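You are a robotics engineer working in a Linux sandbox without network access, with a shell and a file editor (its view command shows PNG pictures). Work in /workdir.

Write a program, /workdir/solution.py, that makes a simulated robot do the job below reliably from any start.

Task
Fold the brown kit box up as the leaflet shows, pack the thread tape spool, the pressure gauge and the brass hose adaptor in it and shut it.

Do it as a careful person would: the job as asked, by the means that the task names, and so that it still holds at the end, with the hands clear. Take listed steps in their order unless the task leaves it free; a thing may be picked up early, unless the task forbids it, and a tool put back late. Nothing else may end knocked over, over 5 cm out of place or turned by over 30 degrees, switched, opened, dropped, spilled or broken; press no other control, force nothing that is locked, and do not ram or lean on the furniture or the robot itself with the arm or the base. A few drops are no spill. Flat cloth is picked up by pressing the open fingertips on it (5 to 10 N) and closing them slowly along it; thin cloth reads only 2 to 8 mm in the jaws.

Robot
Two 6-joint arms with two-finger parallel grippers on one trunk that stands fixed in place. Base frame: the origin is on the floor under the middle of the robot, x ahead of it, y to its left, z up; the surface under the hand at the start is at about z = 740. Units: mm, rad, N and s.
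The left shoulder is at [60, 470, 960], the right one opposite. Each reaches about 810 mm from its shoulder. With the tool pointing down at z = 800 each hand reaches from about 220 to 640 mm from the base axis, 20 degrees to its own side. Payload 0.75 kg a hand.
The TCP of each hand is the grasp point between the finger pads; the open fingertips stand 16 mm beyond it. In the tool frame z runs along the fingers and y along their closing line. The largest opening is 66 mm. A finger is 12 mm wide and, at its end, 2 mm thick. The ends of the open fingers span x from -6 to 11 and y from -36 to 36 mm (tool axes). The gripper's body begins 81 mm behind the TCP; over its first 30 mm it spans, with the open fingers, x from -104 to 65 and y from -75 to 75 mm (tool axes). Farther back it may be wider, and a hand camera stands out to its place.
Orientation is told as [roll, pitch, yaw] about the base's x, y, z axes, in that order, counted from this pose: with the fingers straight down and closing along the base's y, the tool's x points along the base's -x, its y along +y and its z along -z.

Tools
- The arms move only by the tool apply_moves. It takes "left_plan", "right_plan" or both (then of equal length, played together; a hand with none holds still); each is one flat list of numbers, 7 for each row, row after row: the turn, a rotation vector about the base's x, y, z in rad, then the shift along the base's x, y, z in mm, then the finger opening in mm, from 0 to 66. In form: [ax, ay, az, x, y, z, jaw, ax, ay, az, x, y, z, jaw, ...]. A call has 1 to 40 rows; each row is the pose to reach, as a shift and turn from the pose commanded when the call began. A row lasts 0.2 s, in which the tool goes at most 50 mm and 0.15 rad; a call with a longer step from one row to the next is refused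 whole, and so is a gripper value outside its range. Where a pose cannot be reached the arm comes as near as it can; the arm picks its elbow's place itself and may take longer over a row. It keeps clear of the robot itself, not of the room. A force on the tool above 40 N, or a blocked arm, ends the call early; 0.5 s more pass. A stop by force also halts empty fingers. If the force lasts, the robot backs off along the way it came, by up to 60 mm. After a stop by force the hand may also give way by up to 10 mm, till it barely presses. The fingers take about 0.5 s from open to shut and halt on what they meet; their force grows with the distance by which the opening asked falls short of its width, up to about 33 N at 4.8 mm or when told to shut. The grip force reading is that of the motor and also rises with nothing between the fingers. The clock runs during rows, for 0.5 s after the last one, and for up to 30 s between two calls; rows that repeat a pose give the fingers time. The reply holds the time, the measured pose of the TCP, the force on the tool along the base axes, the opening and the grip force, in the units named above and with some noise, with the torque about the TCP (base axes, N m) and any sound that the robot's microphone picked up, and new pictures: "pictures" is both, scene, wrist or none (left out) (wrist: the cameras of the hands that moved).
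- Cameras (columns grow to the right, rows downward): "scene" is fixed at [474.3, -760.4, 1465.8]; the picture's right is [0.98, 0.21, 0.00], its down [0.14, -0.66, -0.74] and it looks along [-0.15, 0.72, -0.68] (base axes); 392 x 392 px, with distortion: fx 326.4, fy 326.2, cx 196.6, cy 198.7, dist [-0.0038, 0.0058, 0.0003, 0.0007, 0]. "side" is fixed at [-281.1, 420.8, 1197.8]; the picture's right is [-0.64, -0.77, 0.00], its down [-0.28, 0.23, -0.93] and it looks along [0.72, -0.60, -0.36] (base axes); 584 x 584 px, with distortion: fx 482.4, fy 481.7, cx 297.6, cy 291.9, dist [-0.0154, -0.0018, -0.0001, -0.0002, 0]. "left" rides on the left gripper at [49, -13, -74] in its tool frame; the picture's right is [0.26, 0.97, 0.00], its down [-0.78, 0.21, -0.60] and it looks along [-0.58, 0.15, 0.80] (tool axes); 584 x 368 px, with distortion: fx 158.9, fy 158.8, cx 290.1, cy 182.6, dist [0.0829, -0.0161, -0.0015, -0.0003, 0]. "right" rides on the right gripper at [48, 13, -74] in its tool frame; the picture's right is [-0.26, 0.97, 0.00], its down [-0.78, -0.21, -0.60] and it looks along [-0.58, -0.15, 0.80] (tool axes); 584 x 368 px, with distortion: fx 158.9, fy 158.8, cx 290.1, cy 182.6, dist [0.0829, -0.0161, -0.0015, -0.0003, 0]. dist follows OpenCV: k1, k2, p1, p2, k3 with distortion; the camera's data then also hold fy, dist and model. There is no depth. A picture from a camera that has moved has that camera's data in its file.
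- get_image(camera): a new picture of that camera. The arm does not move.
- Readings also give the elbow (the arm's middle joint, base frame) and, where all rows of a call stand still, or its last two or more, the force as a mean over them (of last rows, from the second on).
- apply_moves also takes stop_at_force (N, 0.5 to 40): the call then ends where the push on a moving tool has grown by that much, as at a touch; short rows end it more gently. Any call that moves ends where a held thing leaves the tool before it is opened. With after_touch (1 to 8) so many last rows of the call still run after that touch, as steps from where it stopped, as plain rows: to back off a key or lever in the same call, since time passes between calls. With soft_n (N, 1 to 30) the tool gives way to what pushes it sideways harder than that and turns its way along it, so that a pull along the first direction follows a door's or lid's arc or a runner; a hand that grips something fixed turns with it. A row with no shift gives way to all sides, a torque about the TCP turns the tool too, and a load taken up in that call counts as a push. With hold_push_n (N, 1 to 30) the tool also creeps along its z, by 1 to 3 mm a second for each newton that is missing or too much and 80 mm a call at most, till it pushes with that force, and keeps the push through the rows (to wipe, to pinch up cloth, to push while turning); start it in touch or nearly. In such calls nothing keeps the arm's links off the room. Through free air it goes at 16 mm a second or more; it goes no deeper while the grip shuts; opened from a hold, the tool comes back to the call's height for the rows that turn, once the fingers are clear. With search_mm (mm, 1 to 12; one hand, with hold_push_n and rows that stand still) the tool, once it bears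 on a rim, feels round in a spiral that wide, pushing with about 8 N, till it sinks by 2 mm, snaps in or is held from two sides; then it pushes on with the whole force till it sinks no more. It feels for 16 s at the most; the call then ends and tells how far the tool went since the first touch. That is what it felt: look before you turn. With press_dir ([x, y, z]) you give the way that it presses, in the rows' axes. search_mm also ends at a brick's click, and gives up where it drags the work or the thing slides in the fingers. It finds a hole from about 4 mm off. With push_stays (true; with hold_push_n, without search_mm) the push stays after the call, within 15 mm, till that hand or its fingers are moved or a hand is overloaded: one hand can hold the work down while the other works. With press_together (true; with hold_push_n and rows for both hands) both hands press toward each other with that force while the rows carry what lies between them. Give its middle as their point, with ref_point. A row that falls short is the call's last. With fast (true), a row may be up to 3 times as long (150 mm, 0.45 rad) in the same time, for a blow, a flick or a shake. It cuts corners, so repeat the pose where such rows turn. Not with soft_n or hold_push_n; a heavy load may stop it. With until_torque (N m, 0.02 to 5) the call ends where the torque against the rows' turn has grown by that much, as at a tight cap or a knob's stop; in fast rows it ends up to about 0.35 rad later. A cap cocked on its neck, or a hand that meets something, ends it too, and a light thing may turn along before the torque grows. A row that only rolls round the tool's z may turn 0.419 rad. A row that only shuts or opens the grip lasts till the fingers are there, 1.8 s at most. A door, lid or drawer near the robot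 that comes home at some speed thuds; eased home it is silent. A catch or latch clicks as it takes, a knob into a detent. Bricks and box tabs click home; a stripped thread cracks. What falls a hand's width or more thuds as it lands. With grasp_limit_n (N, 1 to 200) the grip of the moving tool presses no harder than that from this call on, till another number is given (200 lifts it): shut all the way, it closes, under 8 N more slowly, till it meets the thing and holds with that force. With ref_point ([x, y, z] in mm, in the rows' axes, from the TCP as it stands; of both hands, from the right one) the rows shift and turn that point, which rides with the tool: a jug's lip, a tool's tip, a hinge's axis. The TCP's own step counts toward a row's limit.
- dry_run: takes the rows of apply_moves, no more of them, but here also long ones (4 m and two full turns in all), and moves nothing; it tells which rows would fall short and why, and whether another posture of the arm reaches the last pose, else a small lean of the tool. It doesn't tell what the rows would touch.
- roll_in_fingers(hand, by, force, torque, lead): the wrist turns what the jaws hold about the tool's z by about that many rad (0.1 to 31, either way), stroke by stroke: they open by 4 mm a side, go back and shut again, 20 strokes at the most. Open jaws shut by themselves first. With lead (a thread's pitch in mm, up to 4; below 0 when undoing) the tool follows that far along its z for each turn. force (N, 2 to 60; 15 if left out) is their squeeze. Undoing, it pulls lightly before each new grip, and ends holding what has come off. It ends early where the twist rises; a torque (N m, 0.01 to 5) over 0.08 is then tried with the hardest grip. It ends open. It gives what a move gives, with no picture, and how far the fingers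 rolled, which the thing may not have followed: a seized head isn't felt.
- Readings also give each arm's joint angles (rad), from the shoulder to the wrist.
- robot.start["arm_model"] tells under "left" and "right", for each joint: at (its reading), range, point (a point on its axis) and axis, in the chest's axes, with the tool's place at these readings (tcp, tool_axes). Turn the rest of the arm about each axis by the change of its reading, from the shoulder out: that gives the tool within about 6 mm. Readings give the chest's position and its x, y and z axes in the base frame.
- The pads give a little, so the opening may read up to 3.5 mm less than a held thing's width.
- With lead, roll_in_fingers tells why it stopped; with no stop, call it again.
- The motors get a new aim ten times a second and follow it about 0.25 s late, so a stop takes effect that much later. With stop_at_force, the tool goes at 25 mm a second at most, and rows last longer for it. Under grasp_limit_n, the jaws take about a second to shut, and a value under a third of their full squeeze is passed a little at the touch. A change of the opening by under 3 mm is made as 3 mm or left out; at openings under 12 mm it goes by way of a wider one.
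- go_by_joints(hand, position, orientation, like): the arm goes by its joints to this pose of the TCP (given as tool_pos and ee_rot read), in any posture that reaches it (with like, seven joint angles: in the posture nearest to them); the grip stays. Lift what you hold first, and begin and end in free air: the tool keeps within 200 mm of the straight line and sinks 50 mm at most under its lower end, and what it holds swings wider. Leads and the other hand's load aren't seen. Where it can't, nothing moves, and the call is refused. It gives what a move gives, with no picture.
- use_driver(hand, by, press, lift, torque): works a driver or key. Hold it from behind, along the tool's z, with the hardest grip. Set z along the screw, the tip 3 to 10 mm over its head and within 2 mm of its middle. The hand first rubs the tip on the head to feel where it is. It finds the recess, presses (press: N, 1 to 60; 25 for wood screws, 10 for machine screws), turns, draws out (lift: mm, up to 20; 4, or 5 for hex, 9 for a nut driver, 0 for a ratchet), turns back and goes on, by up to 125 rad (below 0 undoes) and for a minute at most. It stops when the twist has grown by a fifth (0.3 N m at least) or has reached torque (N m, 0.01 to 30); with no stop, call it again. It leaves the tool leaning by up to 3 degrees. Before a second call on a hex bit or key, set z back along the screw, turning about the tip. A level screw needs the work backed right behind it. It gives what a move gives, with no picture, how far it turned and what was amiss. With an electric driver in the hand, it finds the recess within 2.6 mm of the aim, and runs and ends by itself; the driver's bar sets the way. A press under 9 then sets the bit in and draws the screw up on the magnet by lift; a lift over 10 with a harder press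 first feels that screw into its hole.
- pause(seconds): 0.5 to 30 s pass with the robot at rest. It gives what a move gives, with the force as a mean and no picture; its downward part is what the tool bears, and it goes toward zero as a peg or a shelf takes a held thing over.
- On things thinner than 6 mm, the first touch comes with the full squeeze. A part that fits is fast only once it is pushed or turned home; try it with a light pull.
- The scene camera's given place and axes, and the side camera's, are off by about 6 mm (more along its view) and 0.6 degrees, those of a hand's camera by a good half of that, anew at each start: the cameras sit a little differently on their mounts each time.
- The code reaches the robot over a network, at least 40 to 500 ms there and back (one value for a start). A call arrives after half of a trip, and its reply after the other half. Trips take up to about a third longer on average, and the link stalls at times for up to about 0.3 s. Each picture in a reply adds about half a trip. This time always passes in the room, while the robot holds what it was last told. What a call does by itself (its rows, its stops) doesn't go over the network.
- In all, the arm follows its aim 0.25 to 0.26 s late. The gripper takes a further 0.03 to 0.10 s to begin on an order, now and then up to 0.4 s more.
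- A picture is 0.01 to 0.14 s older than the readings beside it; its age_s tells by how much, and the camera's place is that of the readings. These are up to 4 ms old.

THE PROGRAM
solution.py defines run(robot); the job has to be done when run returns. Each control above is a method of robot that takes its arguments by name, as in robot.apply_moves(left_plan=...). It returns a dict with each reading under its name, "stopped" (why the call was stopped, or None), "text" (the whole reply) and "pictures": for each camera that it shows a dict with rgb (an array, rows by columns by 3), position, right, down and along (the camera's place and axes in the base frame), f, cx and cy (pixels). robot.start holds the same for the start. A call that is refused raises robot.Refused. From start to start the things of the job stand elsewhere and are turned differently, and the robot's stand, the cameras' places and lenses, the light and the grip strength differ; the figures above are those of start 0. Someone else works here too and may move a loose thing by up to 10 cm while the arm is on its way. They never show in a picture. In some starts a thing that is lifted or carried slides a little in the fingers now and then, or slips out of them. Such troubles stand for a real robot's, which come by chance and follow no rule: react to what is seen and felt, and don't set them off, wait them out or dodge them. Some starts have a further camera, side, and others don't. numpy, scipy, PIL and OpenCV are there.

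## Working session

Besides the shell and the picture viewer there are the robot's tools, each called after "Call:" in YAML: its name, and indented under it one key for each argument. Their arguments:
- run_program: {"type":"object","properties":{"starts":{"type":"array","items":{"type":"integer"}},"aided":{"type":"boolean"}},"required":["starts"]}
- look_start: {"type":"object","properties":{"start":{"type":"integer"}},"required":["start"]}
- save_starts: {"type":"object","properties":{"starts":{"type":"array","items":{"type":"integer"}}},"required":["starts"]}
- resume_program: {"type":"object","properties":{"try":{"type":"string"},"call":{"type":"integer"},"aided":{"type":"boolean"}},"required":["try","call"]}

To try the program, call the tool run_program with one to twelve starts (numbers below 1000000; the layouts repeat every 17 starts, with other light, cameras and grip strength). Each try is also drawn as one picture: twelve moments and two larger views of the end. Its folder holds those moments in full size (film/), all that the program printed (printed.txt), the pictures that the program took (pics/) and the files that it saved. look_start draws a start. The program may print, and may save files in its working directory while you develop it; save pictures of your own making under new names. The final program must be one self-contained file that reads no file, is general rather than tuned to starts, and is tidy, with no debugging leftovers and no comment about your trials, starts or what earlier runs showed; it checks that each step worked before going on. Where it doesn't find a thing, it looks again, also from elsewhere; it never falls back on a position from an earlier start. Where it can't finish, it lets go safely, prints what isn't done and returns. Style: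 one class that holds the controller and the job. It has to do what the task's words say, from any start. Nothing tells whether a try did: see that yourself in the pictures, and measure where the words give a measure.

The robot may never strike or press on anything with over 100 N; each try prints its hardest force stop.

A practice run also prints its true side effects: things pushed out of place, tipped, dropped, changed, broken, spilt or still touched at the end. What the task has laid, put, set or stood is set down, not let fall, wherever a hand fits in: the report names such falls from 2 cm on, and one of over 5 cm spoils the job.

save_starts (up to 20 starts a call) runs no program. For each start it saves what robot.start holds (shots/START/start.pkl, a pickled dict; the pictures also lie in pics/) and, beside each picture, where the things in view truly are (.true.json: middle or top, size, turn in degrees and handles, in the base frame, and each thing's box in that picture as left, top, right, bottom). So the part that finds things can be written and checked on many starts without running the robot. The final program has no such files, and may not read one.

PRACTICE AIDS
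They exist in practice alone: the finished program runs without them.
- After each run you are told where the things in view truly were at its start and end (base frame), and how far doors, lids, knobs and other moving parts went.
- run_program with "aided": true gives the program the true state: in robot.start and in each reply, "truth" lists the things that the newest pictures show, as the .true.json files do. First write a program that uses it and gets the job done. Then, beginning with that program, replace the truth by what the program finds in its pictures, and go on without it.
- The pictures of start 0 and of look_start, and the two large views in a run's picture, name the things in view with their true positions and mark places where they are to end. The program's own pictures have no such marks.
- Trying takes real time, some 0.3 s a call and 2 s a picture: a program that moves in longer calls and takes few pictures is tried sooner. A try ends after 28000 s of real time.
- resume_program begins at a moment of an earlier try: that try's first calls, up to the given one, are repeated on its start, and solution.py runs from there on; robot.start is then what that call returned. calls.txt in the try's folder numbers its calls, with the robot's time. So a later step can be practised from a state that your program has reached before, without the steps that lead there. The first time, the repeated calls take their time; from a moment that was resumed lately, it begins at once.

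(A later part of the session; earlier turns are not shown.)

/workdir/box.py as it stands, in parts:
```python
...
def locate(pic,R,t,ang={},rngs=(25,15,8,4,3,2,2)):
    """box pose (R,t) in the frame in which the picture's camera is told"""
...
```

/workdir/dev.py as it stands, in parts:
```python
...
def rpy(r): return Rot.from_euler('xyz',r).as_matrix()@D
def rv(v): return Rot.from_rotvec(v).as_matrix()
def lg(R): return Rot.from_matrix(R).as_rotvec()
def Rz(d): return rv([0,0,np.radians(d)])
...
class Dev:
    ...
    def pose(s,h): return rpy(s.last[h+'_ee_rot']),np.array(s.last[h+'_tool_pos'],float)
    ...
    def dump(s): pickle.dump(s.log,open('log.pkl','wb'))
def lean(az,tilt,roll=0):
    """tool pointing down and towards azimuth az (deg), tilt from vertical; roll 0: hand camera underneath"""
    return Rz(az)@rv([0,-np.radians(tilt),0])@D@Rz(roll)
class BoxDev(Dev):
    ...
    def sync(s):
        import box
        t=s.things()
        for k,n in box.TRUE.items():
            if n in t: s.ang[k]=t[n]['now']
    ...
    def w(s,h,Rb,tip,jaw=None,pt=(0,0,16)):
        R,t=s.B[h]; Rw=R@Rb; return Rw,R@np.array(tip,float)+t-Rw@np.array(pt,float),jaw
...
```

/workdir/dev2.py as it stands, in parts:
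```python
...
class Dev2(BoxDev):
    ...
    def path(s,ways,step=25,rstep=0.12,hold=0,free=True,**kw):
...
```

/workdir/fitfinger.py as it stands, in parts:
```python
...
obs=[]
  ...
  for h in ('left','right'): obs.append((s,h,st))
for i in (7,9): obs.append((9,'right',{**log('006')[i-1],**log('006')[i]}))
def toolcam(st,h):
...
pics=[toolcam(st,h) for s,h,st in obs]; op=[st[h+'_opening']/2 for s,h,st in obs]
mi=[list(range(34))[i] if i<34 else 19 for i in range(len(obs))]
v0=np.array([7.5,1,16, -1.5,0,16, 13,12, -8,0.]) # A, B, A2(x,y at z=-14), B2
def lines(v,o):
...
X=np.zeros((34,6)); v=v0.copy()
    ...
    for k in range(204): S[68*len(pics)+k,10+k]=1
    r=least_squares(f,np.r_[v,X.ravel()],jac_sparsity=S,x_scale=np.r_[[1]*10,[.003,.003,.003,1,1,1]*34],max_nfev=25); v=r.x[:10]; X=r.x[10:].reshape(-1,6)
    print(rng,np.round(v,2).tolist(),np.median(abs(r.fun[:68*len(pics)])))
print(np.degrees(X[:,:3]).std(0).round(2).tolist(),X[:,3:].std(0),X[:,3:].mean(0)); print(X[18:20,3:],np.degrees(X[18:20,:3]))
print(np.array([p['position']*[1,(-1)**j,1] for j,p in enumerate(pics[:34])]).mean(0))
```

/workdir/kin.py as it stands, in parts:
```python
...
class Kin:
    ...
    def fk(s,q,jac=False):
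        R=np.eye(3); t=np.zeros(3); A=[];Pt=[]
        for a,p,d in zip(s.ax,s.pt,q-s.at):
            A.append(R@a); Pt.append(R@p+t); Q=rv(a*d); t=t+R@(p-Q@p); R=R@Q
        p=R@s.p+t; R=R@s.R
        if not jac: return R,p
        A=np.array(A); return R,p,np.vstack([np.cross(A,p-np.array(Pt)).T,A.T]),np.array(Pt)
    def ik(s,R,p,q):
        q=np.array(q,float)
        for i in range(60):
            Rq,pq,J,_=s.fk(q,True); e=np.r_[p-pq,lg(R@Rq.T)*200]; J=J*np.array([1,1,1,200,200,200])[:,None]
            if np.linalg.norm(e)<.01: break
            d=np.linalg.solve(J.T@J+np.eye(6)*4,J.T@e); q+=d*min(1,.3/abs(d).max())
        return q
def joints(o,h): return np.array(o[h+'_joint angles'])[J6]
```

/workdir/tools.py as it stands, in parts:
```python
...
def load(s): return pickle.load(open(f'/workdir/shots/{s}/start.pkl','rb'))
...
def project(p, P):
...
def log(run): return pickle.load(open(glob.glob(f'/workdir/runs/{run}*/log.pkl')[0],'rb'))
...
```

```bash
cd /workdir
python3 - <<'E'
s=open('fitfinger.py').read()
s=s.replace("for i in (7,9): obs.append((9,'right',{**log('006')[i-1],**log('006')[i]}))","""mi=list(range(34))
for st,run in ((9,'007_start9'),(2,'007_start2')):
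  L=log(run)
  for i in (1,2,3,4):
    for k,h in enumerate(('left','right')): obs.append((st,h,L[i])); mi.append(2*st+k)""")
s=s.replace("mi=[list(range(34))[i] if i<34 else 19 for i in range(len(obs))]\n","print(op[34:])\n")
s=s.replace("r=least_squares(f,np.r_[v,X.ravel()],jac_sparsity=S,x_scale=np.r_[[1]*10,[.003,.003,.003,1,1,1]*34],max_nfev=25)","""from scipy.optimize._numdiff import approx_derivative,group_columns
    gc=group_columns(S.tocsc()); jac=lambda z:approx_derivative(f,z,method='2-point',abs_step=1e-5,sparsity=(S.tocsc(),gc)).toarray()
    r=least_squares(f,np.r_[v,X.ravel()],jac=jac,x_scale='jac',max_nfev=30)""")
s=s.replace("print(X[18:20,3:],","print(X[4:6,3:],X[18:20,3:],")
open('fitfinger.py','w').write(s)
E
python3 fitfinger.py
cat > solution.py <<'E'
import sys,os; sys.path.insert(0,'/workdir')
from dev2 import *
def run(robot):
    sys.stdout=open('out.txt','w')
    d=Dev2(robot); rng=np.random.default_rng(1); c=d.B['left'][1]
    try:
        for h,s in (('left',1),('right',-1)):
            o='right' if s>0 else 'left'
            d.path({o:[(lean(s*40,0),[330,-s*330,950],66)]})
            d.path({h:[(lean(-s*50,0),[370,s*150,900],66)]},hold=2,pictures='wrist')
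            for j in (40,15): d.path({h:[(None,None,j)]},hold=4,pictures='wrist')
            n=0
            while n<22:
                R=lean(-s*rng.uniform(0,110),rng.uniform(0,35),0); R=R@Rz(rng.uniform(-100,100)); p=np.array([c[0]+rng.uniform(-80,80),c[1]+s*rng.uniform(-40,120),rng.uniform(810,880)])
                K=d.K[h]; q=K.ik(R,p,K.ik(lean(-s*50,0),np.array([370,s*150,900]),K.at))
                if np.linalg.norm(K.fk(q)[1]-p)>.5 or (q<K.rng[:,0]+.1).any() or (q>K.rng[:,1]-.1).any() or q[4]<.3 or abs(q[5])>2 or (p-R[:,2]*150)[0]<260: continue
                d.path({h:[(R,p,66)]},step=35,rstep=.13,hold=1,pictures='wrist'); n+=1
            d.path({h:[(lean(-s*50,0),[370,s*150,900],66)]})
    finally: d.dump(); sys.stdout.flush()
E
```

```text
[33.0, 33.0, 22.55, 22.55, 12.55, 12.55, 6.05, 6.05, 33.0, 33.0, 22.5, 22.5, 12.5, 12.5, 6.0, 6.0]
22 [9.33, 0.63, 16.05, -0.61, 0.11, 14.54, 14.79, 14.32, -10.9, 2.72] 0.07929710632591913
14 [9.29, 0.43, 16.1, -0.56, 0.07, 14.9, 14.8, 15.01, -11.28, 3.04] 0.0827576520409809
8 [9.27, 0.44, 16.13, -0.6, 0.06, 14.97, 14.85, 14.92, -11.35, 3.06] 0.1044821111429761
4 [9.24, 0.47, 16.21, -0.61, 0.06, 15.07, 14.95, 14.66, -11.31, 3.04] 0.1440777637885307
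2 [9.21, 0.51, 16.28, -0.64, 0.09, 15.17, 15.03, 14.47, -11.29, 3.03] 0.2028221162043249
[0.1, 0.08, 0.15] [3.2 2.2 3.8] [0.  0.3 0. ]
[[ 1.3 -1.3 -2.1]
 [ 1.4  2.4  0.7]] [[-1.7  1.9  3.6]
 [-0.3 -2.6  1.3]] [[-0.   0.1  0.1]
 [ 0.1 -0.2 -0.1]]
[ 48.5 -13.  -73.7]
```

Call:
run_program:
  starts: [2,9,8]
  aided: true

```text
start 2: the program ran to its end; ended at 146 s after 54 calls; force stops 0; side effects: none; picture: runs/008_start2/film.png
truly, at the start (base frame, mm): brown kit box middle [425.0, 62.0, 741.0], turned 22.0 degrees; thread tape spool middle [266.0, -309.0, 749.0], turned 54.0 degrees; brown kit box inside top [425.0, 64.0, 743.0], turned 22.0 degrees; pressure gauge middle [513.0, -219.0, 750.0], turned -68.0 degrees; brass hose adaptor middle [422.0, -228.0, 751.0], turned -55.0 degrees; brown kit box left back ear middle [291.0, 106.0, 741.0], turned to 0.0 degrees (shut 90.0, open 0.0); brown kit box left side middle [326.0, 21.0, 741.0], turned to -0.0 degrees (shut 90.0, open 0.0); brown kit box left lid wing middle [267.0, 194.0, 741.0], turned to 0.0 degrees (shut 90.0, open 0.0); brown kit box back wall middle [390.0, 148.0, 741.0], turned to -0.0 degrees (shut 90.0, open 0.0); brown kit box left front ear middle [362.0, -64.0, 741.0], turned to -0.0 degrees (shut 90.0, open 0.0); brown kit box lid middle [357.0, 228.0, 741.0], turned to -0.0 degrees (shut 90.0, open 0.0); brown kit box front wall middle [460.0, -23.0, 741.0], turned to -0.0 degrees (shut 90.0, open 0.0); brown kit box inner wall middle [482.0, -76.0, 741.0], turned to -0.0 degrees (shut 90.0, open 0.0); brown kit box wall top middle [471.0, -50.0, 741.0], turned to -0.0 degrees (shut 90.0, open 0.0); brown kit box lid flap middle [326.0, 304.0, 741.0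], turned to 0.0 degrees (shut 90.0, open 0.0); brown kit box right back ear middle [489.0, 188.0, 741.0], turned to 0.0 degrees (shut 90.0, open 0.0)
truly, at the end (base frame, mm): brown kit box middle [425.0, 62.0, 741.0], turned 22.0 degrees; thread tape spool middle [266.0, -309.0, 749.0], turned 54.0 degrees; brown kit box inside top [425.0, 64.0, 743.0], turned 22.0 degrees; pressure gauge middle [513.0, -219.0, 750.0], turned -68.0 degrees; brass hose adaptor middle [422.0, -228.0, 751.0], turned -55.0 degrees; brown kit box left front ear middle [362.0, -64.0, 741.0], turned to -0.0 degrees (shut 90.0, open 0.0); brown kit box inner wall middle [482.0, -76.0, 741.0], turned to -0.0 degrees (shut 90.0, open 0.0); brown kit box lid flap middle [326.0, 304.0, 741.0], turned to 0.0 degrees (shut 90.0, open 0.0); brown kit box wall top middle [471.0, -50.0, 741.0], turned to -0.0 degrees (shut 90.0, open 0.0); brown kit box front wall middle [460.0, -23.0, 741.0], turned to -0.0 degrees (shut 90.0, open 0.0); brown kit box lid middle [357.0, 228.0, 741.0], turned to -0.0 degrees (shut 90.0, open 0.0); brown kit box left side middle [326.0, 21.0, 741.0], turned to -0.0 degrees (shut 90.0, open 0.0); brown kit box right lid wing middle [445.0, 267.0, 741.0], turned to 0.0 degrees (shut 90.0, open 0.0); brown kit box left lid wing middle [267.0, 194.0, 741.0], turned to 0.0 degrees (shut 90.0, open 0.0); brown kit box back wall middle [390.0, 148.0, 741.0], turned to -0.0 degrees (shut 90.0, open 0.0); brown kit box right front ear middle [559.0, 18.0, 741.0], turned to -0.0 degrees (shut 90.0, open 0.0)
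truly, parts that move: brown kit box left back ear turns from 90 (shut) to 0 (open) degrees: 0 at the start, 0 to 0 on the way, 0 at the end; brown kit box left side turns from 90 (shut) to 0 (open) degrees: -0 at the start, -0 to -0 on the way, -0 at the end; brown kit box left lid wing turns from 90 (shut) to 0 (open) degrees: 0 at the start, 0 to 0 on the way, 0 at the end; brown kit box back wall turns from 90 (shut) to 0 (open) degrees: -0 at the start, -0 to -0 on the way, -0 at the end; brown kit box left front ear turns from 90 (shut) to 0 (open) degrees: -0 at the start, -0 to -0 on the way, -0 at the end; brown kit box lid turns from 90 (shut) to 0 (open) degrees: -0 at the start, -0 to -0 on the way, -0 at the end; brown kit box front wall turns from 90 (shut) to 0 (open) degrees: -0 at the start, -0 to -0 on the way, -0 at the end; brown kit box inner wall turns from 90 (shut) to 0 (open) degrees: -0 at the start, -0 to -0 on the way, -0 at the end

start 9: the program ran to its end; ended at 155 s after 54 calls; force stops 0; side effects: none; picture: runs/008_start9/film.png
truly, at the start (base frame, mm): brown kit box middle [432.0, 16.0, 741.0], turned -5.0 degrees; thread tape spool middle [454.0, -380.0, 749.0], turned 156.0 degrees; brown kit box inside top [432.0, 17.0, 743.0], turned -5.0 degrees; pressure gauge middle [481.0, -247.0, 750.0], turned -133.0 degrees; brass hose adaptor middle [342.0, -387.0, 751.0], turned -171.0 degrees; brown kit box left side middle [325.0, 26.0, 741.0], turned to -0.0 degrees (shut 90.0, open 0.0); brown kit box left front ear middle [317.0, -66.0, 741.0], turned to -0.0 degrees (shut 90.0, open 0.0); brown kit box left back ear middle [334.0, 117.0, 741.0], turned to 0.0 degrees (shut 90.0, open 0.0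); brown kit box front wall middle [423.0, -76.0, 741.0], turned to -0.0 degrees (shut 90.0, open 0.0); brown kit box inner wall middle [418.0, -133.0, 741.0], turned to -0.0 degrees (shut 90.0, open 0.0); brown kit box back wall middle [441.0, 108.0, 741.0], turned to -0.0 degrees (shut 90.0, open 0.0); brown kit box wall top middle [421.0, -105.0, 741.0], turned to -0.0 degrees (shut 90.0, open 0.0); brown kit box left lid wing middle [354.0, 206.0, 741.0], turned to 0.0 degrees (shut 90.0, open 0.0); brown kit box lid middle [449.0, 194.0, 741.0], turned to -0.0 degrees (shut 90.0, open 0.0); brown kit box right side middle [539.0, 6.0, 741.0], turned to -0.0 degrees (shut 90.0, open 0.0); brown kit box right front ear middle [530.0, -86.0, 741.0], turned to -0.0 degrees (shut 90.0, open 0.0)
truly, at the end (base frame, mm): brown kit box middle [432.0, 16.0, 741.0], turned -5.0 degrees; thread tape spool middle [454.0, -380.0, 749.0], turned 156.0 degrees; brown kit box inside top [432.0, 17.0, 743.0], turned -5.0 degrees; pressure gauge middle [481.0, -247.0, 750.0], turned -133.0 degrees; brass hose adaptor middle [342.0, -387.0, 751.0], turned -171.0 degrees; brown kit box inner wall middle [418.0, -133.0, 741.0], turned to -0.0 degrees (shut 90.0, open 0.0); brown kit box wall top middle [421.0, -105.0, 741.0], turned to -0.0 degrees (shut 90.0, open 0.0); brown kit box front wall middle [423.0, -76.0, 741.0], turned to -0.0 degrees (shut 90.0, open 0.0); brown kit box left front ear middle [317.0, -66.0, 741.0], turned to -0.0 degrees (shut 90.0, open 0.0); brown kit box right front ear middle [530.0, -86.0, 741.0], turned to -0.0 degrees (shut 90.0, open 0.0); brown kit box left side middle [325.0, 26.0, 741.0], turned to -0.0 degrees (shut 90.0, open 0.0);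 brown kit box left lid wing middle [354.0, 206.0, 741.0], turned to 0.0 degrees (shut 90.0, open 0.0); brown kit box lid flap middle [457.0, 276.0, 741.0], turned to 0.0 degrees (shut 90.0, open 0.0); brown kit box right side middle [539.0, 6.0, 741.0], turned to -0.0 degrees (shut 90.0, open 0.0); brown kit box lid middle [449.0, 194.0, 741.0], turned to -0.0 degrees (shut 90.0, open 0.0); brown kit box left back ear middle [334.0, 117.0, 741.0], turned to 0.0 degrees (shut 90.0, open 0.0)
truly, parts that move: brown kit box left side turns from 90 (shut) to 0 (open) degrees: -0 at the start, -0 to -0 on the way, -0 at the end; brown kit box left front ear turns from 90 (shut) to 0 (open) degrees: -0 at the start, -0 to -0 on the way, -0 at the end; brown kit box left back ear turns from 90 (shut) to 0 (open) degrees: 0 at the start, 0 to 0 on the way, 0 at the end; brown kit box front wall turns from 90 (shut) to 0 (open) degrees: -0 at the start, -0 to -0 on the way, -0 at the end; brown kit box inner wall turns from 90 (shut) to 0 (open) degrees: -0 at the start, -0 to -0 on the way, -0 at the end; brown kit box back wall turns from 90 (shut) to 0 (open) degrees: -0 at the start, -0 to -0 on the way, -0 at the end; brown kit box wall top turns from 90 (shut) to 0 (open) degrees: -0 at the start, -0 to -0 on the way, -0 at the end; brown kit box left lid wing turns from 90 (shut) to 0 (open) degrees: 0 at the start, 0 to 0 on the way, 0 at the end

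start 8: the program ran to its end; ended at 165 s after 54 calls; force stops 0; side effects: none; picture: runs/008_start8/film.png
truly, at the start (base frame, mm): brown kit box middle [356.0, 42.0, 741.0], turned 26.0 degrees; thread tape spool middle [441.0, -362.0, 749.0], turned -32.0 degrees; brown kit box inside top [355.0, 44.0, 743.0], turned 26.0 degrees; pressure gauge middle [316.0, -227.0, 750.0], turned 33.0 degrees; brass hose adaptor middle [482.0, -215.0, 751.0], turned 161.0 degrees; brown kit box left back ear middle [219.0, 77.0, 741.0], turned to 0.0 degrees (shut 90.0, open 0.0); brown kit box back wall middle [315.0, 125.0, 741.0], turned to -0.0 degrees (shut 90.0, open 0.0); brown kit box left side middle [260.0, -5.0, 741.0], turned to -0.0 degrees (shut 90.0, open 0.0); brown kit box left lid wing middle [189.0, 163.0, 741.0], turned to 0.0 degrees (shut 90.0, open 0.0); brown kit box lid middle [277.0, 203.0, 741.0], turned to -0.0 degrees (shut 90.0, open 0.0); brown kit box inner wall middle [422.0, -92.0, 741.0], turned to -0.0 degrees (shut 90.0, open 0.0); brown kit box front wall middle [397.0, -41.0, 741.0], turned to -0.0 degrees (shut 90.0, open 0.0); brown kit box left front ear middle [301.0, -88.0, 741.0], turned to -0.0 degrees (shut 90.0, open 0.0); brown kit box right back ear middle [411.0, 172.0, 741.0], turned to 0.0 degrees (shut 90.0, open 0.0); brown kit box right side middle [452.0, 89.0, 741.0], turned to -0.0 degrees (shut 90.0, open 0.0); brown kit box wall top middle [409.0, -67.0, 741.0], turned to -0.0 degrees (shut 90.0, open 0.0)
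truly, at the end (base frame, mm): brown kit box middle [356.0, 42.0, 741.0], turned 26.0 degrees; thread tape spool middle [441.0, -362.0, 749.0], turned -32.0 degrees; brown kit box inside top [355.0, 44.0, 743.0], turned 26.0 degrees; pressure gauge middle [316.0, -227.0, 750.0], turned 33.0 degrees; brass hose adaptor middle [482.0, -215.0, 751.0], turned 161.0 degrees; brown kit box inner wall middle [422.0, -92.0, 741.0], turned to -0.0 degrees (shut 90.0, open 0.0); brown kit box wall top middle [409.0, -67.0, 741.0], turned to -0.0 degrees (shut 90.0, open 0.0); brown kit box left front ear middle [301.0, -88.0, 741.0], turned to -0.0 degrees (shut 90.0, open 0.0); brown kit box front wall middle [397.0, -41.0, 741.0], turned to -0.0 degrees (shut 90.0, open 0.0); brown kit box right lid wing middle [362.0, 248.0, 741.0], turned to 0.0 degrees (shut 90.0, open 0.0); brown kit box lid flap middle [240.0, 277.0, 741.0], turned to 0.0 degrees (shut 90.0, open 0.0); brown kit box left side middle [260.0, -5.0, 741.0], turned to -0.0 degrees (shut 90.0, open 0.0); brown kit box right front ear middle [493.0, 6.0, 741.0], turned to -0.0 degrees (shut 90.0, open 0.0); brown kit box lid middle [277.0, 203.0, 741.0], turned to -0.0 degrees (shut 90.0, open 0.0); brown kit box right back ear middle [411.0, 172.0, 741.0], turned to 0.0 degrees (shut 90.0, open 0.0); brown kit box right side middle [452.0, 89.0, 741.0], turned to -0.0 degrees (shut 90.0, open 0.0)
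truly, parts that move: brown kit box left back ear turns from 90 (shut) to 0 (open) degrees: 0 at the start, 0 to 0 on the way, 0 at the end; brown kit box back wall turns from 90 (shut) to 0 (open) degrees: -0 at the start, -0 to -0 on the way, -0 at the end; brown kit box left side turns from 90 (shut) to 0 (open) degrees: -0 at the start, -0 to -0 on the way, -0 at the end; brown kit box left lid wing turns from 90 (shut) to 0 (open) degrees: 0 at the start, 0 to 0 on the way, 0 at the end; brown kit box lid turns from 90 (shut) to 0 (open) degrees: -0 at the start, -0 to -0 on the way, -0 at the end; brown kit box inner wall turns from 90 (shut) to 0 (open) degrees: -0 at the start, -0 to -0 on the way, -0 at the end; brown kit box front wall turns from 90 (shut) to 0 (open) degrees: -0 at the start, -0 to -0 on the way, -0 at the end; brown kit box left front ear turns from 90 (shut) to 0 (open) degrees: -0 at the start, -0 to -0 on the way, -0 at the end
```

```bash
cd /workdir
cat > mount.py <<'E'
import numpy as np, cv2
from dev import rv, rpy
from tools import project
A,B,A2,B2=np.array([[9.2,.5,16.2],[-.6,.1,15.2],[15,14.5,-14],[-11.3,3,-14]])
def wire(o):
    P=[];T=[]
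    for a,b,ts in ((A,B,np.linspace(.2,.8,6)),(A,A2,np.linspace(.08,1,14)),(B,B2,np.linspace(.08,1,14))):
        for t in ts: P.append(a+(b-a)*t); T.append((b-a)/np.linalg.norm(b-a))
    P=np.array(P)+[0,o,0]; T=np.array(T); O=np.tile((A+B+A2+B2)/4+[0,o,0],(len(P),1)); m=np.array([1,-1,1])
    return np.r_[P,P*m],np.r_[T,T*m],np.r_[O,O*m]
def posed(p,R,t):
    q=dict(p); q['right'],q['down'],q['along']=R.T; q['position']=t; return q
def told(o,h):
    p=o['pictures'][h]; R=rpy(o[h+'_ee_rot']); t=np.array(o[h+'_tool_pos']); C=np.array([p['right'],p['down'],p['along']]).T; u,_,v=np.linalg.svd(C)
    return R.T@u@v,(p['position']-t)@R
def meas(q,o,rng):
    P,T,O=wire(o); uv=project(q,P); t=project(q,P+T)-uv; n=np.c_[-t[:,1],t[:,0]]; n/=np.linalg.norm(n,axis=1)[:,None]
    n*=np.sign(((uv-project(q,O))*n).sum(1))[:,None]
    s=np.arange(-rng-1.5,rng+1.51,.5); g=(uv[:,None]+n[:,None]*s[None,:,None]).astype(np.float32)
    pr=cv2.remap(q['rgb'].astype(np.float32).mean(2),g[...,0],g[...,1],cv2.INTER_LINEAR)
    gr=(pr[:,4:]-pr[:,:-4])[:,1:-1]; sc=gr*(pr[:,:-6]<65); k=np.clip(sc.argmax(1),1,sc.shape[1]-2); i=np.arange(len(k)); good=sc[i,k]>20
    a,b,c=gr[i,k-1],gr[i,k],gr[i,k+1]; d=np.clip((a-c)/(2*(a-2*b+c)-1e-6),-1,1)
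    return P[good],(uv+n*(s[3:-3][k]+d*.5)[:,None])[good],n[good]
def calibrate(obs,h):
    R0,t0=told(obs[0],h); x=np.zeros(6); pose=lambda x:(rv(x[:3])@R0,t0+x[3:])
    for rng in (22,14,8,4,2):
        M=[(o['pictures'][h],*meas(posed(o['pictures'][h],*pose(x)),o[h+'_opening']/2,rng)) for o in obs]
        f=lambda x:np.concatenate([((project(posed(p,*pose(x)),P)-m)*n).sum(1) for p,P,m,n in M])
        for it in range(4):
            r=f(x); e=np.array([1e-4]*3+[1e-2]*3); J=np.array([(f(x+np.eye(6)[k]*e[k])-r)/e[k] for k in range(6)]).T
            sg=max(.4,rng/5); w=1/(1+(r/sg)**2)/sg**2/3; Pr=np.diag([1/.004**2]*3+[1/3.5**2]*3)
            x=x-np.linalg.solve(J.T@(J*w[:,None])+Pr,J.T@(w*r)+Pr@x)
    return *pose(x),x,np.median(abs(r))
E
cat > an.py <<'E'
from tools import *
from kin import *
from dev import *
import box,mount
out={}
for run in ('008_start2','008_start9','008_start8'):
  L=log(run); b=[t for t in L[0]['truth'] if t['name']=='brown kit box'][0]; Rb=Rz(b['yaw']); tb=np.array([*b['centre'][:2],741.4])
  for h in ('left','right'):
    K=Kin(L[0],h); I=[i for i,o in enumerate(L) if i and h in o['pictures']]
    Rm,tm,x,med=mount.calibrate([L[i] for i in I[:3]],h); print(run,h,np.degrees(x[:3]),x[3:],round(med,2),mount.calibrate([L[0]],h)[2][3:])
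    off=np.zeros(6); rows=[]
    for n,i in enumerate([I[0]]*3+I[3:]):
        o=L[i]; q=joints(o,h); R,p=K.fk(q+off); pic=mount.posed(o['pictures'][h],R@Rm,p+R@tm)
        R2,t2,cnt=box.locate(pic,Rb,tb); C=Rb@R2.T; Rt,pt=C@R,C@(p-t2)+tb
        qt=K.ik(Rt,pt,q)
        if n<3: off=qt-q
        elif cnt>60: rows.append(dict(q=q,R=Rt,p=pt,cnt=cnt,dq=q-joints(L[i-1],h),e=qt-q,Rr=rpy(o[h+'_ee_rot']),pr=np.array(o[h+'_tool_pos']),i=i))
    E=np.array([r['e'] for r in rows])*1000; print('  ',len(rows),'mean',E.mean(0),'sd',E.std(0)); out[run,h]=(K,rows)
pickle.dump(out,open('cal.pkl','wb'))
E
python3 an.py
```

```text
008_start2 left [-0.1 -0.1 -0.1] [ 1.5 -1.9 -2.2] 0.11 [ 1.2 -1.6 -2. ]
   22 mean [  6.8   7.   -2.9 -27.   -0.6 -20.4] sd [ 6.  10.4 20.3 11.3 16.7 12.5]
008_start2 right [-0.2 -0.2 -0.1] [1.7 2.  0.7] 0.14 [1.2 1.7 0.8]
   22 mean [-25.7 -27.7  49.2  87.9 -35.7  70.2] sd [ 2.7 12.8 27.3  8.4 22.6 11.8]
008_start9 left [0.1 0.1 0.1] [-1.6  2.1  3.8] 0.11 [-0.9  1.9  4.1]
   22 mean [ 14.4  13.1 -14.1 -42.9   6.5  41.8] sd [ 5.8  9.1 18.7  9.2 15.3 10.4]
008_start9 right [ 0.2 -0.1 -0.2] [-0.3 -2.9  1.4] 0.09 [ 0.1 -1.8  1.2]
   22 mean [ -4.2  31.7 -54.3  -5.3  47.3 -44.2] sd [ 2.7 18.4 36.9  7.3 22.3  9.9]
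008_start8 left [-0.1 -0.1 -0.3] [-1.7  5.   1.9] 0.16 [-2.4  4.9  2.4]
   22 mean [-30.4  10.6 -16.8  55.6  45.4 -75.7] sd [ 5.1  7.8 13.3 15.3 13.  15.9]
008_start8 right [-0.  -0.1  0.2] [ 4.  -4.5 -1.3] 0.09 [ 3.2 -4.8 -1.5]
   22 mean [-10.3   7.   -8.6  21.8  12.6  -5.4] sd [ 3.4  7.8 17.2  6.1 15.2  9. ]
```

```bash
cd /workdir; cat > an2.py <<'E'
from kin import *
from dev import *
out=pickle.load(open('cal.pkl','rb'))
def blocks(K,r):
    R,p,J,Pt=K.fk(r['q'],True); I=np.vstack([np.eye(3),np.zeros((3,3))])
    com=p-R[:,2]*120-R[:,0]*15
    g=np.array([np.cross(com-Pt[j],[0,0,-1])@J[3:,j] for j in range(6)]); g=g/[1,400,300,80,80,15]
    Sk=np.array([np.r_[np.cross(a,p-Pt[1]),a] for a in np.eye(3)]).T
    return dict(off=J*30e-3,base=I*5,tool=np.vstack([R,0*R])*3,grav=(J*g)[:,1:]*10e-3,gsign=(J*np.tanh(g*8))[:,3:]*8e-3,dirn=J*np.sign(r['dq'])*5e-3,
      brot=Sk*8e-3,trot=np.vstack([0*R,R])*5e-3,len=np.array([np.r_[(Pt[2]-Pt[1]),0,0,0],np.r_[(Pt[4]-Pt[2]),0,0,0]]).T*.005,gain=J*(r['q']-[.8,.7,1.2,0,1,0])*10e-3)
W=np.array([1,1,1,200,200,200])/.7
for use in (['off'],['off','base'],['off','tool'],['off','base','tool','trot'],['off','base','tool','trot','grav'],['off','base','tool','trot','dirn'],['off','base','tool','trot','gsign'],['off','base','tool','trot','gain'],['off','base','tool','trot','brot','len'],['off','base','tool','trot','dirn','gsign','grav']):
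    S=[]
    for key,(K,rows) in out.items():
        A=np.vstack([np.hstack([blocks(K,r)[u] for u in use])*W[:,None] for r in rows]); y=np.concatenate([np.r_[r['p']-r['pr'],lg(r['R']@r['Rr'].T)]*W for r in rows])
        x=np.linalg.solve(A.T@A+np.eye(A.shape[1]),A.T@y); e=(y-A@x).reshape(-1,6)/W
        S.append([np.sqrt((e[:,:3]**2).sum(1).mean()),np.degrees(np.sqrt((e[:,3:]**2).sum(1).mean()))])
        if len(use)==7: print(key,'off',x[:6]*30,'base',x[6:9]*5,'tool',x[9:12]*3,'dir',x[15:21]*5,'gs',x[21:24]*8,'g',x[24:]*10)
    print(use,np.round(np.array(S).T,2).tolist())
E
python3 an2.py
```

```text
['off'] [[3.04, 2.56, 2.7, 2.6, 2.42, 2.06], [0.69, 0.69, 0.53, 0.57, 0.71, 0.49]]
['off', 'base'] [[3.03, 2.39, 2.55, 1.91, 2.23, 1.85], [0.69, 0.55, 0.5, 0.44, 0.61, 0.46]]
['off', 'tool'] [[2.7, 2.57, 2.27, 2.26, 2.36, 1.9], [0.69, 0.68, 0.52, 0.54, 0.71, 0.48]]
['off', 'base', 'tool', 'trot'] [[2.62, 2.34, 2.19, 1.64, 2.05, 1.77], [0.67, 0.49, 0.5, 0.38, 0.57, 0.42]]
['off', 'base', 'tool', 'trot', 'grav'] [[2.6, 2.3, 2.19, 1.63, 2.05, 1.73], [0.64, 0.47, 0.49, 0.38, 0.55, 0.4]]
['off', 'base', 'tool', 'trot', 'dirn'] [[2.57, 2.34, 2.2, 1.6, 2.03, 1.74], [0.68, 0.47, 0.5, 0.39, 0.56, 0.41]]
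['off', 'base', 'tool', 'trot', 'gsign'] [[2.5, 2.34, 2.18, 1.63, 2.03, 1.79], [0.67, 0.49, 0.5, 0.38, 0.56, 0.41]]
['off', 'base', 'tool', 'trot', 'gain'] [[2.6, 2.31, 2.12, 1.57, 2.03, 1.68], [0.64, 0.46, 0.49, 0.37, 0.56, 0.39]]
['off', 'base', 'tool', 'trot', 'brot', 'len'] [[2.46, 2.25, 1.94, 1.59, 2.01, 1.72], [0.67, 0.5, 0.51, 0.38, 0.55, 0.41]]
('008_start2', 'left') off [ 11.8  21.6  -4.2 -26.8   5.6 -15.6] base [ 1.2  3.3 -1.7] tool [-1.4 -0.  -3. ] dir [ 0.  -0.6 -1.4 -0.2 -1.9  2.9] gs [-5.4 -3.9 -2.1] g [ -6.5  -5.1  -2.2 -10.8  -5.1]
('008_start2', 'right') off [-32.  -36.6   8.4  84.3  -2.1  67.2] base [-4.2  0.8 -8.3] tool [-0.6  0.1 -2.6] dir [-0.  -0.9 -0.8  1.1  0.8  0.6] gs [0.5 1.2 0.2] g [11.   4.6  0.9 -7.1  1.5]
('008_start9', 'left') off [  6.7 -13.    6.2 -39.1   3.9  31.2] base [-0.7 -4.  -3.6] tool [-1.3 -0.7  0. ] dir [-0.  -0.3  0.  -0.3 -0.4 -0.2] gs [-3.1 -1.3  1.2] g [ 5.8  1.1  7.9 -4.5 -1.5]
('008_start9', 'right') off [  7.4  20.   -8.1  -5.1  18.6 -31.7] base [ 8.7 -1.6  3.7] tool [-0.6  1.  -0.5] dir [-0.3  0.4  0.3  0.7 -0.4  0.5] gs [-0.1  3.7  1.6] g [-3.2 -0.4 -0.8  0.9 -1.2]
('008_start8', 'left') off [ -8.4  20.3 -39.8  51.   56.  -49.8] base [ 6.   9.8 -3.4] tool [-0.9 -0.3 -2.7] dir [-0.5 -0.2 -0.1  0.3 -0.5  2.4] gs [-4.4  3.1 -1.3] g [ 0.4  0.9  2.3 -8.7 -0.2]
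('008_start8', 'right') off [-18.8 -21.1   6.2  24.6  10.3 -13.7] base [-1.   5.4 -2.4] tool [-0.7  0.1  1.5] dir [-0.1  0.3  0.5 -1.  -0.9  0.3] gs [0.1 1.5 1.8] g [ 5.  10.8  3.2  1.2 -3.5]
['off', 'base', 'tool', 'trot', 'dirn', 'gsign', 'grav'] [[2.46, 2.28, 2.17, 1.58, 2.02, 1.68], [0.65, 0.46, 0.49, 0.39, 0.53, 0.4]]
```

```bash
cd /workdir && ls && cat dev.py && cat dev2.py
```

```text
__pycache__
an.py
an2.py
box.py
cal.pkl
dev.py
dev2.py
fit0.py
fitfinger.py
geo.py
kin.py
mount.py
pics
runs
shots
solution.py
start0
tools.py
v
import numpy as np, pickle, time
from scipy.spatial.transform import Rotation as Rot
D=np.diag([-1.,1.,-1.])
def rpy(r): return Rot.from_euler('xyz',r).as_matrix()@D
def rv(v): return Rot.from_rotvec(v).as_matrix()
def lg(R): return Rot.from_matrix(R).as_rotvec()
def Rz(d): return rv([0,0,np.radians(d)])
def frame(z,x):
    z=np.array(z,float); z/=np.linalg.norm(z); x=np.array(x,float); x-=z*(x@z); x/=np.linalg.norm(x)
    return np.column_stack([x,np.cross(z,x),z])
np.set_printoptions(precision=1,suppress=True,linewidth=200)
class Dev:
    def __init__(s,robot):
        s.r=robot; s.last=robot.start; s.log=[robot.start]; s.n=0
        s.cmd={h:s.pose(h) for h in ('left','right')}
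        s.jaw={h:min(66.,max(0,s.last[h+'_opening'])) for h in ('left','right')}
    def pose(s,h): return rpy(s.last[h+'_ee_rot']),np.array(s.last[h+'_tool_pos'],float)
    def rec(s,o):
        s.n+=1; s.last={**s.last,**o}; o=dict(o); o['cmd']={h:(c[0].copy(),c[1].copy()) for h,c in s.cmd.items()}; s.log.append(o); return o
    def path(s,ways,step=25,rstep=0.1,hold=0,**kw):
        """ways: hand -> list of (R,p,jaw) in commanded space"""
        n=max(len(w) for w in ways.values()); rows={h:[] for h in ways}; cur={h:(*s.cmd[h],s.jaw[h]) for h in ways}
        for i in range(n):
            nx={}
            for h,w in ways.items():
                R,p,j=w[min(i,len(w)-1)]
                nx[h]=(cur[h][0] if R is None else R,cur[h][1] if p is None else np.array(p,float),cur[h][2] if j is None else j)
            k=max(1,*[int(np.ceil(max(np.linalg.norm(nx[h][1]-cur[h][1])/step,np.linalg.norm(lg(nx[h][0]@cur[h][0].T))/rstep))) for h in ways])
            for h in ways:
                w=lg(nx[h][0]@cur[h][0].T)
                for t in np.arange(1,k+1)/k: rows[h].append((rv(w*t)@cur[h][0],cur[h][1]+(nx[h][1]-cur[h][1])*t,nx[h][2]))
            cur=nx
        for h in ways: rows[h]+=[rows[h][-1]]*hold
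        N=len(next(iter(rows.values())))
        for a in range(0,N,40):
            args={h+'_plan':[float(v) for R,p,j in rows[h][a:a+40] for v in (*lg(R@s.cmd[h][0].T),*(p-s.cmd[h][1]),j)] for h in ways}
            k2=dict(kw)
            if a+40<N: k2.pop('pictures',None)
            o=s.r.apply_moves(**args,**k2)
            for h in ways: R,p,j=rows[h][a:a+40][-1]; s.cmd[h]=(R,p); s.jaw[h]=j
            o=s.rec(o)
            if o['stopped']:
                print('  stopped:',o['stopped'])
                for h in ways: s.cmd[h]=s.pose(h)
                break
        return o
    def go(s,h,R=None,p=None,jaw=None,**kw): return s.path({h:[(R,p,jaw)]},**kw)
    def by(s,h,d,**kw): return s.go(h,None,s.cmd[h][1]+np.array(d),**kw)
    def settle(s,h,R,p,n=2,**kw):
        for i in range(n):
            Rm,pm=s.pose(h)
            s.go(h,R@Rm.T@s.cmd[h][0],s.cmd[h][1]+p-pm,**kw)
    def look(s,c): return s.rec(s.r.get_image(camera=c))
    def show(s,h,tag=''):
        R,p=s.pose(h); print(f"[{s.n}] {tag} {h} t={s.last['time_s']} p",p,'err',p-s.cmd[h][1],np.degrees(lg(R@s.cmd[h][0].T)),'F',s.last[h+'_force'],'jaw',s.last[h+'_opening'],s.last[h+'_finger_force'])
    def things(s): return {t['name'].replace('brown kit box ',''):t for t in s.last.get('truth',[])}
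    def angles(s,tag=''):
        t=s.things(); b=t.get('brown kit box',{})
        print(f'[{s.n}]',tag,b.get('centre'),b.get('yaw'),b.get('tilt'),{k:v['now'] for k,v in sorted(t.items()) if 'now' in v and abs(v['now'])>0.9})
    def dump(s): pickle.dump(s.log,open('log.pkl','wb'))
def lean(az,tilt,roll=0):
    """tool pointing down and towards azimuth az (deg), tilt from vertical; roll 0: hand camera underneath"""
    return Rz(az)@rv([0,-np.radians(tilt),0])@D@Rz(roll)
class BoxDev(Dev):
    def __init__(s,robot):
        super().__init__(robot); b=s.things().get('brown kit box'); s.ang={}
        if b: s.B={h:(Rz(b['yaw']),np.array([*b['centre'][:2],741.4])) for h in ('left','right')}
    def sync(s):
        import box
        t=s.things()
        for k,n in box.TRUE.items():
            if n in t: s.ang[k]=t[n]['now']
    def see(s,h,o=None):
        import box
        o=o or s.look(h); s.sync(); R,t,n=box.locate(o['pictures'][h],*s.B[h],s.ang); print('   see',h,n,t,np.degrees(lg(R)))
        if n>40: s.B[h]=(R,t)
    def w(s,h,Rb,tip,jaw=None,pt=(0,0,16)):
        R,t=s.B[h]; Rw=R@Rb; return Rw,R@np.array(tip,float)+t-Rw@np.array(pt,float),jaw
    def tip(s,h,pt=(0,0,16)):
        R,t=s.B[h]; Rw,p=s.pose(h); return (p+Rw@np.array(pt,float)-t)@R
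    def to(s,h,Rb,tips,jaw=None,pt=(0,0,16),**kw):
        o=s.path({h:[s.w(h,Rb,t,jaw,pt) for t in np.atleast_2d(tips)]},**kw); print(f'[{s.n}]',h,'want',np.atleast_2d(tips)[-1],'tip',s.tip(h,pt),'F',np.array(s.last[h+'_force'])@s.B[h][0],'jaw',s.last[h+'_opening']); return o
from dev import *
from kin import Kin, joints
import box
PLAY=np.array([4.3,10,7.3,3,2.7,5])/1000
H=('left','right')
class Dev2(BoxDev):
    def __init__(s,robot,state=None):
        super().__init__(robot)
        if state:
            s.__dict__.update(pickle.load(open(state,'rb'))); s.last={**s.last,**robot.start}; s.log=[robot.start]; return
        s.K={h:Kin(robot.start,h) for h in H}; s.aim={h:s.pose(h) for h in H}
        s.cmd={h:(D,s.pose(h)[1]) for h in H}; s.q={h:joints(s.last,h) for h in H}; s.side={h:np.zeros(6) for h in H}
        s.bias={h:np.r_[0,0,0,lg(D@s.pose(h)[0].T)] for h in H}
    def keep(s):
        d={k:v for k,v in s.__dict__.items() if k not in('r','log','last')}; d['last']={k:v for k,v in s.last.items() if k not in('pictures','truth')}
        pickle.dump(d,open(f'state{s.n}.pkl','wb')); print('== state',s.n)
    def path(s,ways,step=25,rstep=0.12,hold=0,free=True,**kw):
        n=max(len(w) for w in ways.values()); rows={h:[] for h in ways}; cur={h:(*s.aim[h],s.jaw[h]) for h in ways}
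        for i in range(n):
            nx={}
            for h,w in ways.items():
                R,p,j=w[min(i,len(w)-1)]
                nx[h]=(cur[h][0] if R is None else R,cur[h][1] if p is None else np.array(p,float),cur[h][2] if j is None else j)
            k=max(1,*[int(np.ceil(max(np.linalg.norm(nx[h][1]-cur[h][1])/min(step,35),np.linalg.norm(lg(nx[h][0]@cur[h][0].T))/rstep))) for h in ways])
            for h in ways:
                w=lg(nx[h][0]@cur[h][0].T)
                for t in np.arange(1,k+1)/k: rows[h].append((rv(w*t)@cur[h][0],cur[h][1]+(nx[h][1]-cur[h][1])*t,nx[h][2]))
            cur=nx
        plan={}
        for h in ways:
            rows[h]+=[rows[h][-1]]*hold; plan[h]=[]; K=s.K[h]; q=K.ik(*s.aim[h],joints(s.last,h)); sd=s.side[h]; Rl,pl=s.cmd[h]
            for R,p,j in rows[h]:
                q2=K.ik(R,p,q); sd=np.clip(sd+(q2-q)/.002,-1,1); q=q2; e=K.fk(q,True)[2]@(sd*PLAY)+s.bias[h]
                Rc,pc=rv(e[3:])@R,p+e[:3]; w=lg(Rc@Rl.T); f=min(1,.148/(np.linalg.norm(w)+1e-9)); Rc=rv(w*f)@Rl
                pc=pl+(pc-pl)*min(1,49/(np.linalg.norm(pc-pl)+1e-9)); Rl,pl=Rc,pc
                plan[h].append((Rc,pc,j,sd))
            if np.linalg.norm(K.fk(q)[1]-p)>1 or (q<K.rng[:,0]).any() or (q>K.rng[:,1]).any(): print('  UNREACHABLE',h,p,q)
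        N=len(next(iter(rows.values())))
        for a in range(0,N,40):
            args={h+'_plan':[float(v) for R,p,j,_ in plan[h][a:a+40] for v in (*lg(R@s.cmd[h][0].T),*(p-s.cmd[h][1]),j)] for h in ways}
            k2=dict(kw)
            if a+40<N: k2.pop('pictures',None)
            o=s.r.apply_moves(**args,**k2)
            for h in ways: R,p,j,s.side[h]=plan[h][a:a+40][-1]; s.cmd[h]=(R,p); s.jaw[h]=j; s.aim[h]=rows[h][a:a+40][-1][:2]
            o=s.rec(o)
            short=[l for l in o['text'].split('\n') if 'out of reach' in l]
            if o['stopped'] or short:
                print('  stopped:',o['stopped'],short)
                for h in ways: s.aim[h]=s.pose(h); s.side[h]=np.zeros(6); s.cmd[h]=(rv(s.bias[h][3:])@s.aim[h][0],s.aim[h][1]+s.bias[h][:3])
                return o
        if free:
            for h in ways:
                R,p=s.pose(h); e=np.r_[s.aim[h][1]-p,lg(s.aim[h][0]@R.T)]
                if np.linalg.norm(e[:3])<20: s.bias[h]+=e*.7
        return o
    def snd(s):
        for l in s.last['text'].split('\n'):
            if 'sound' in l or 'click' in l or 'hear' in l: print('   SOUND',l)
```

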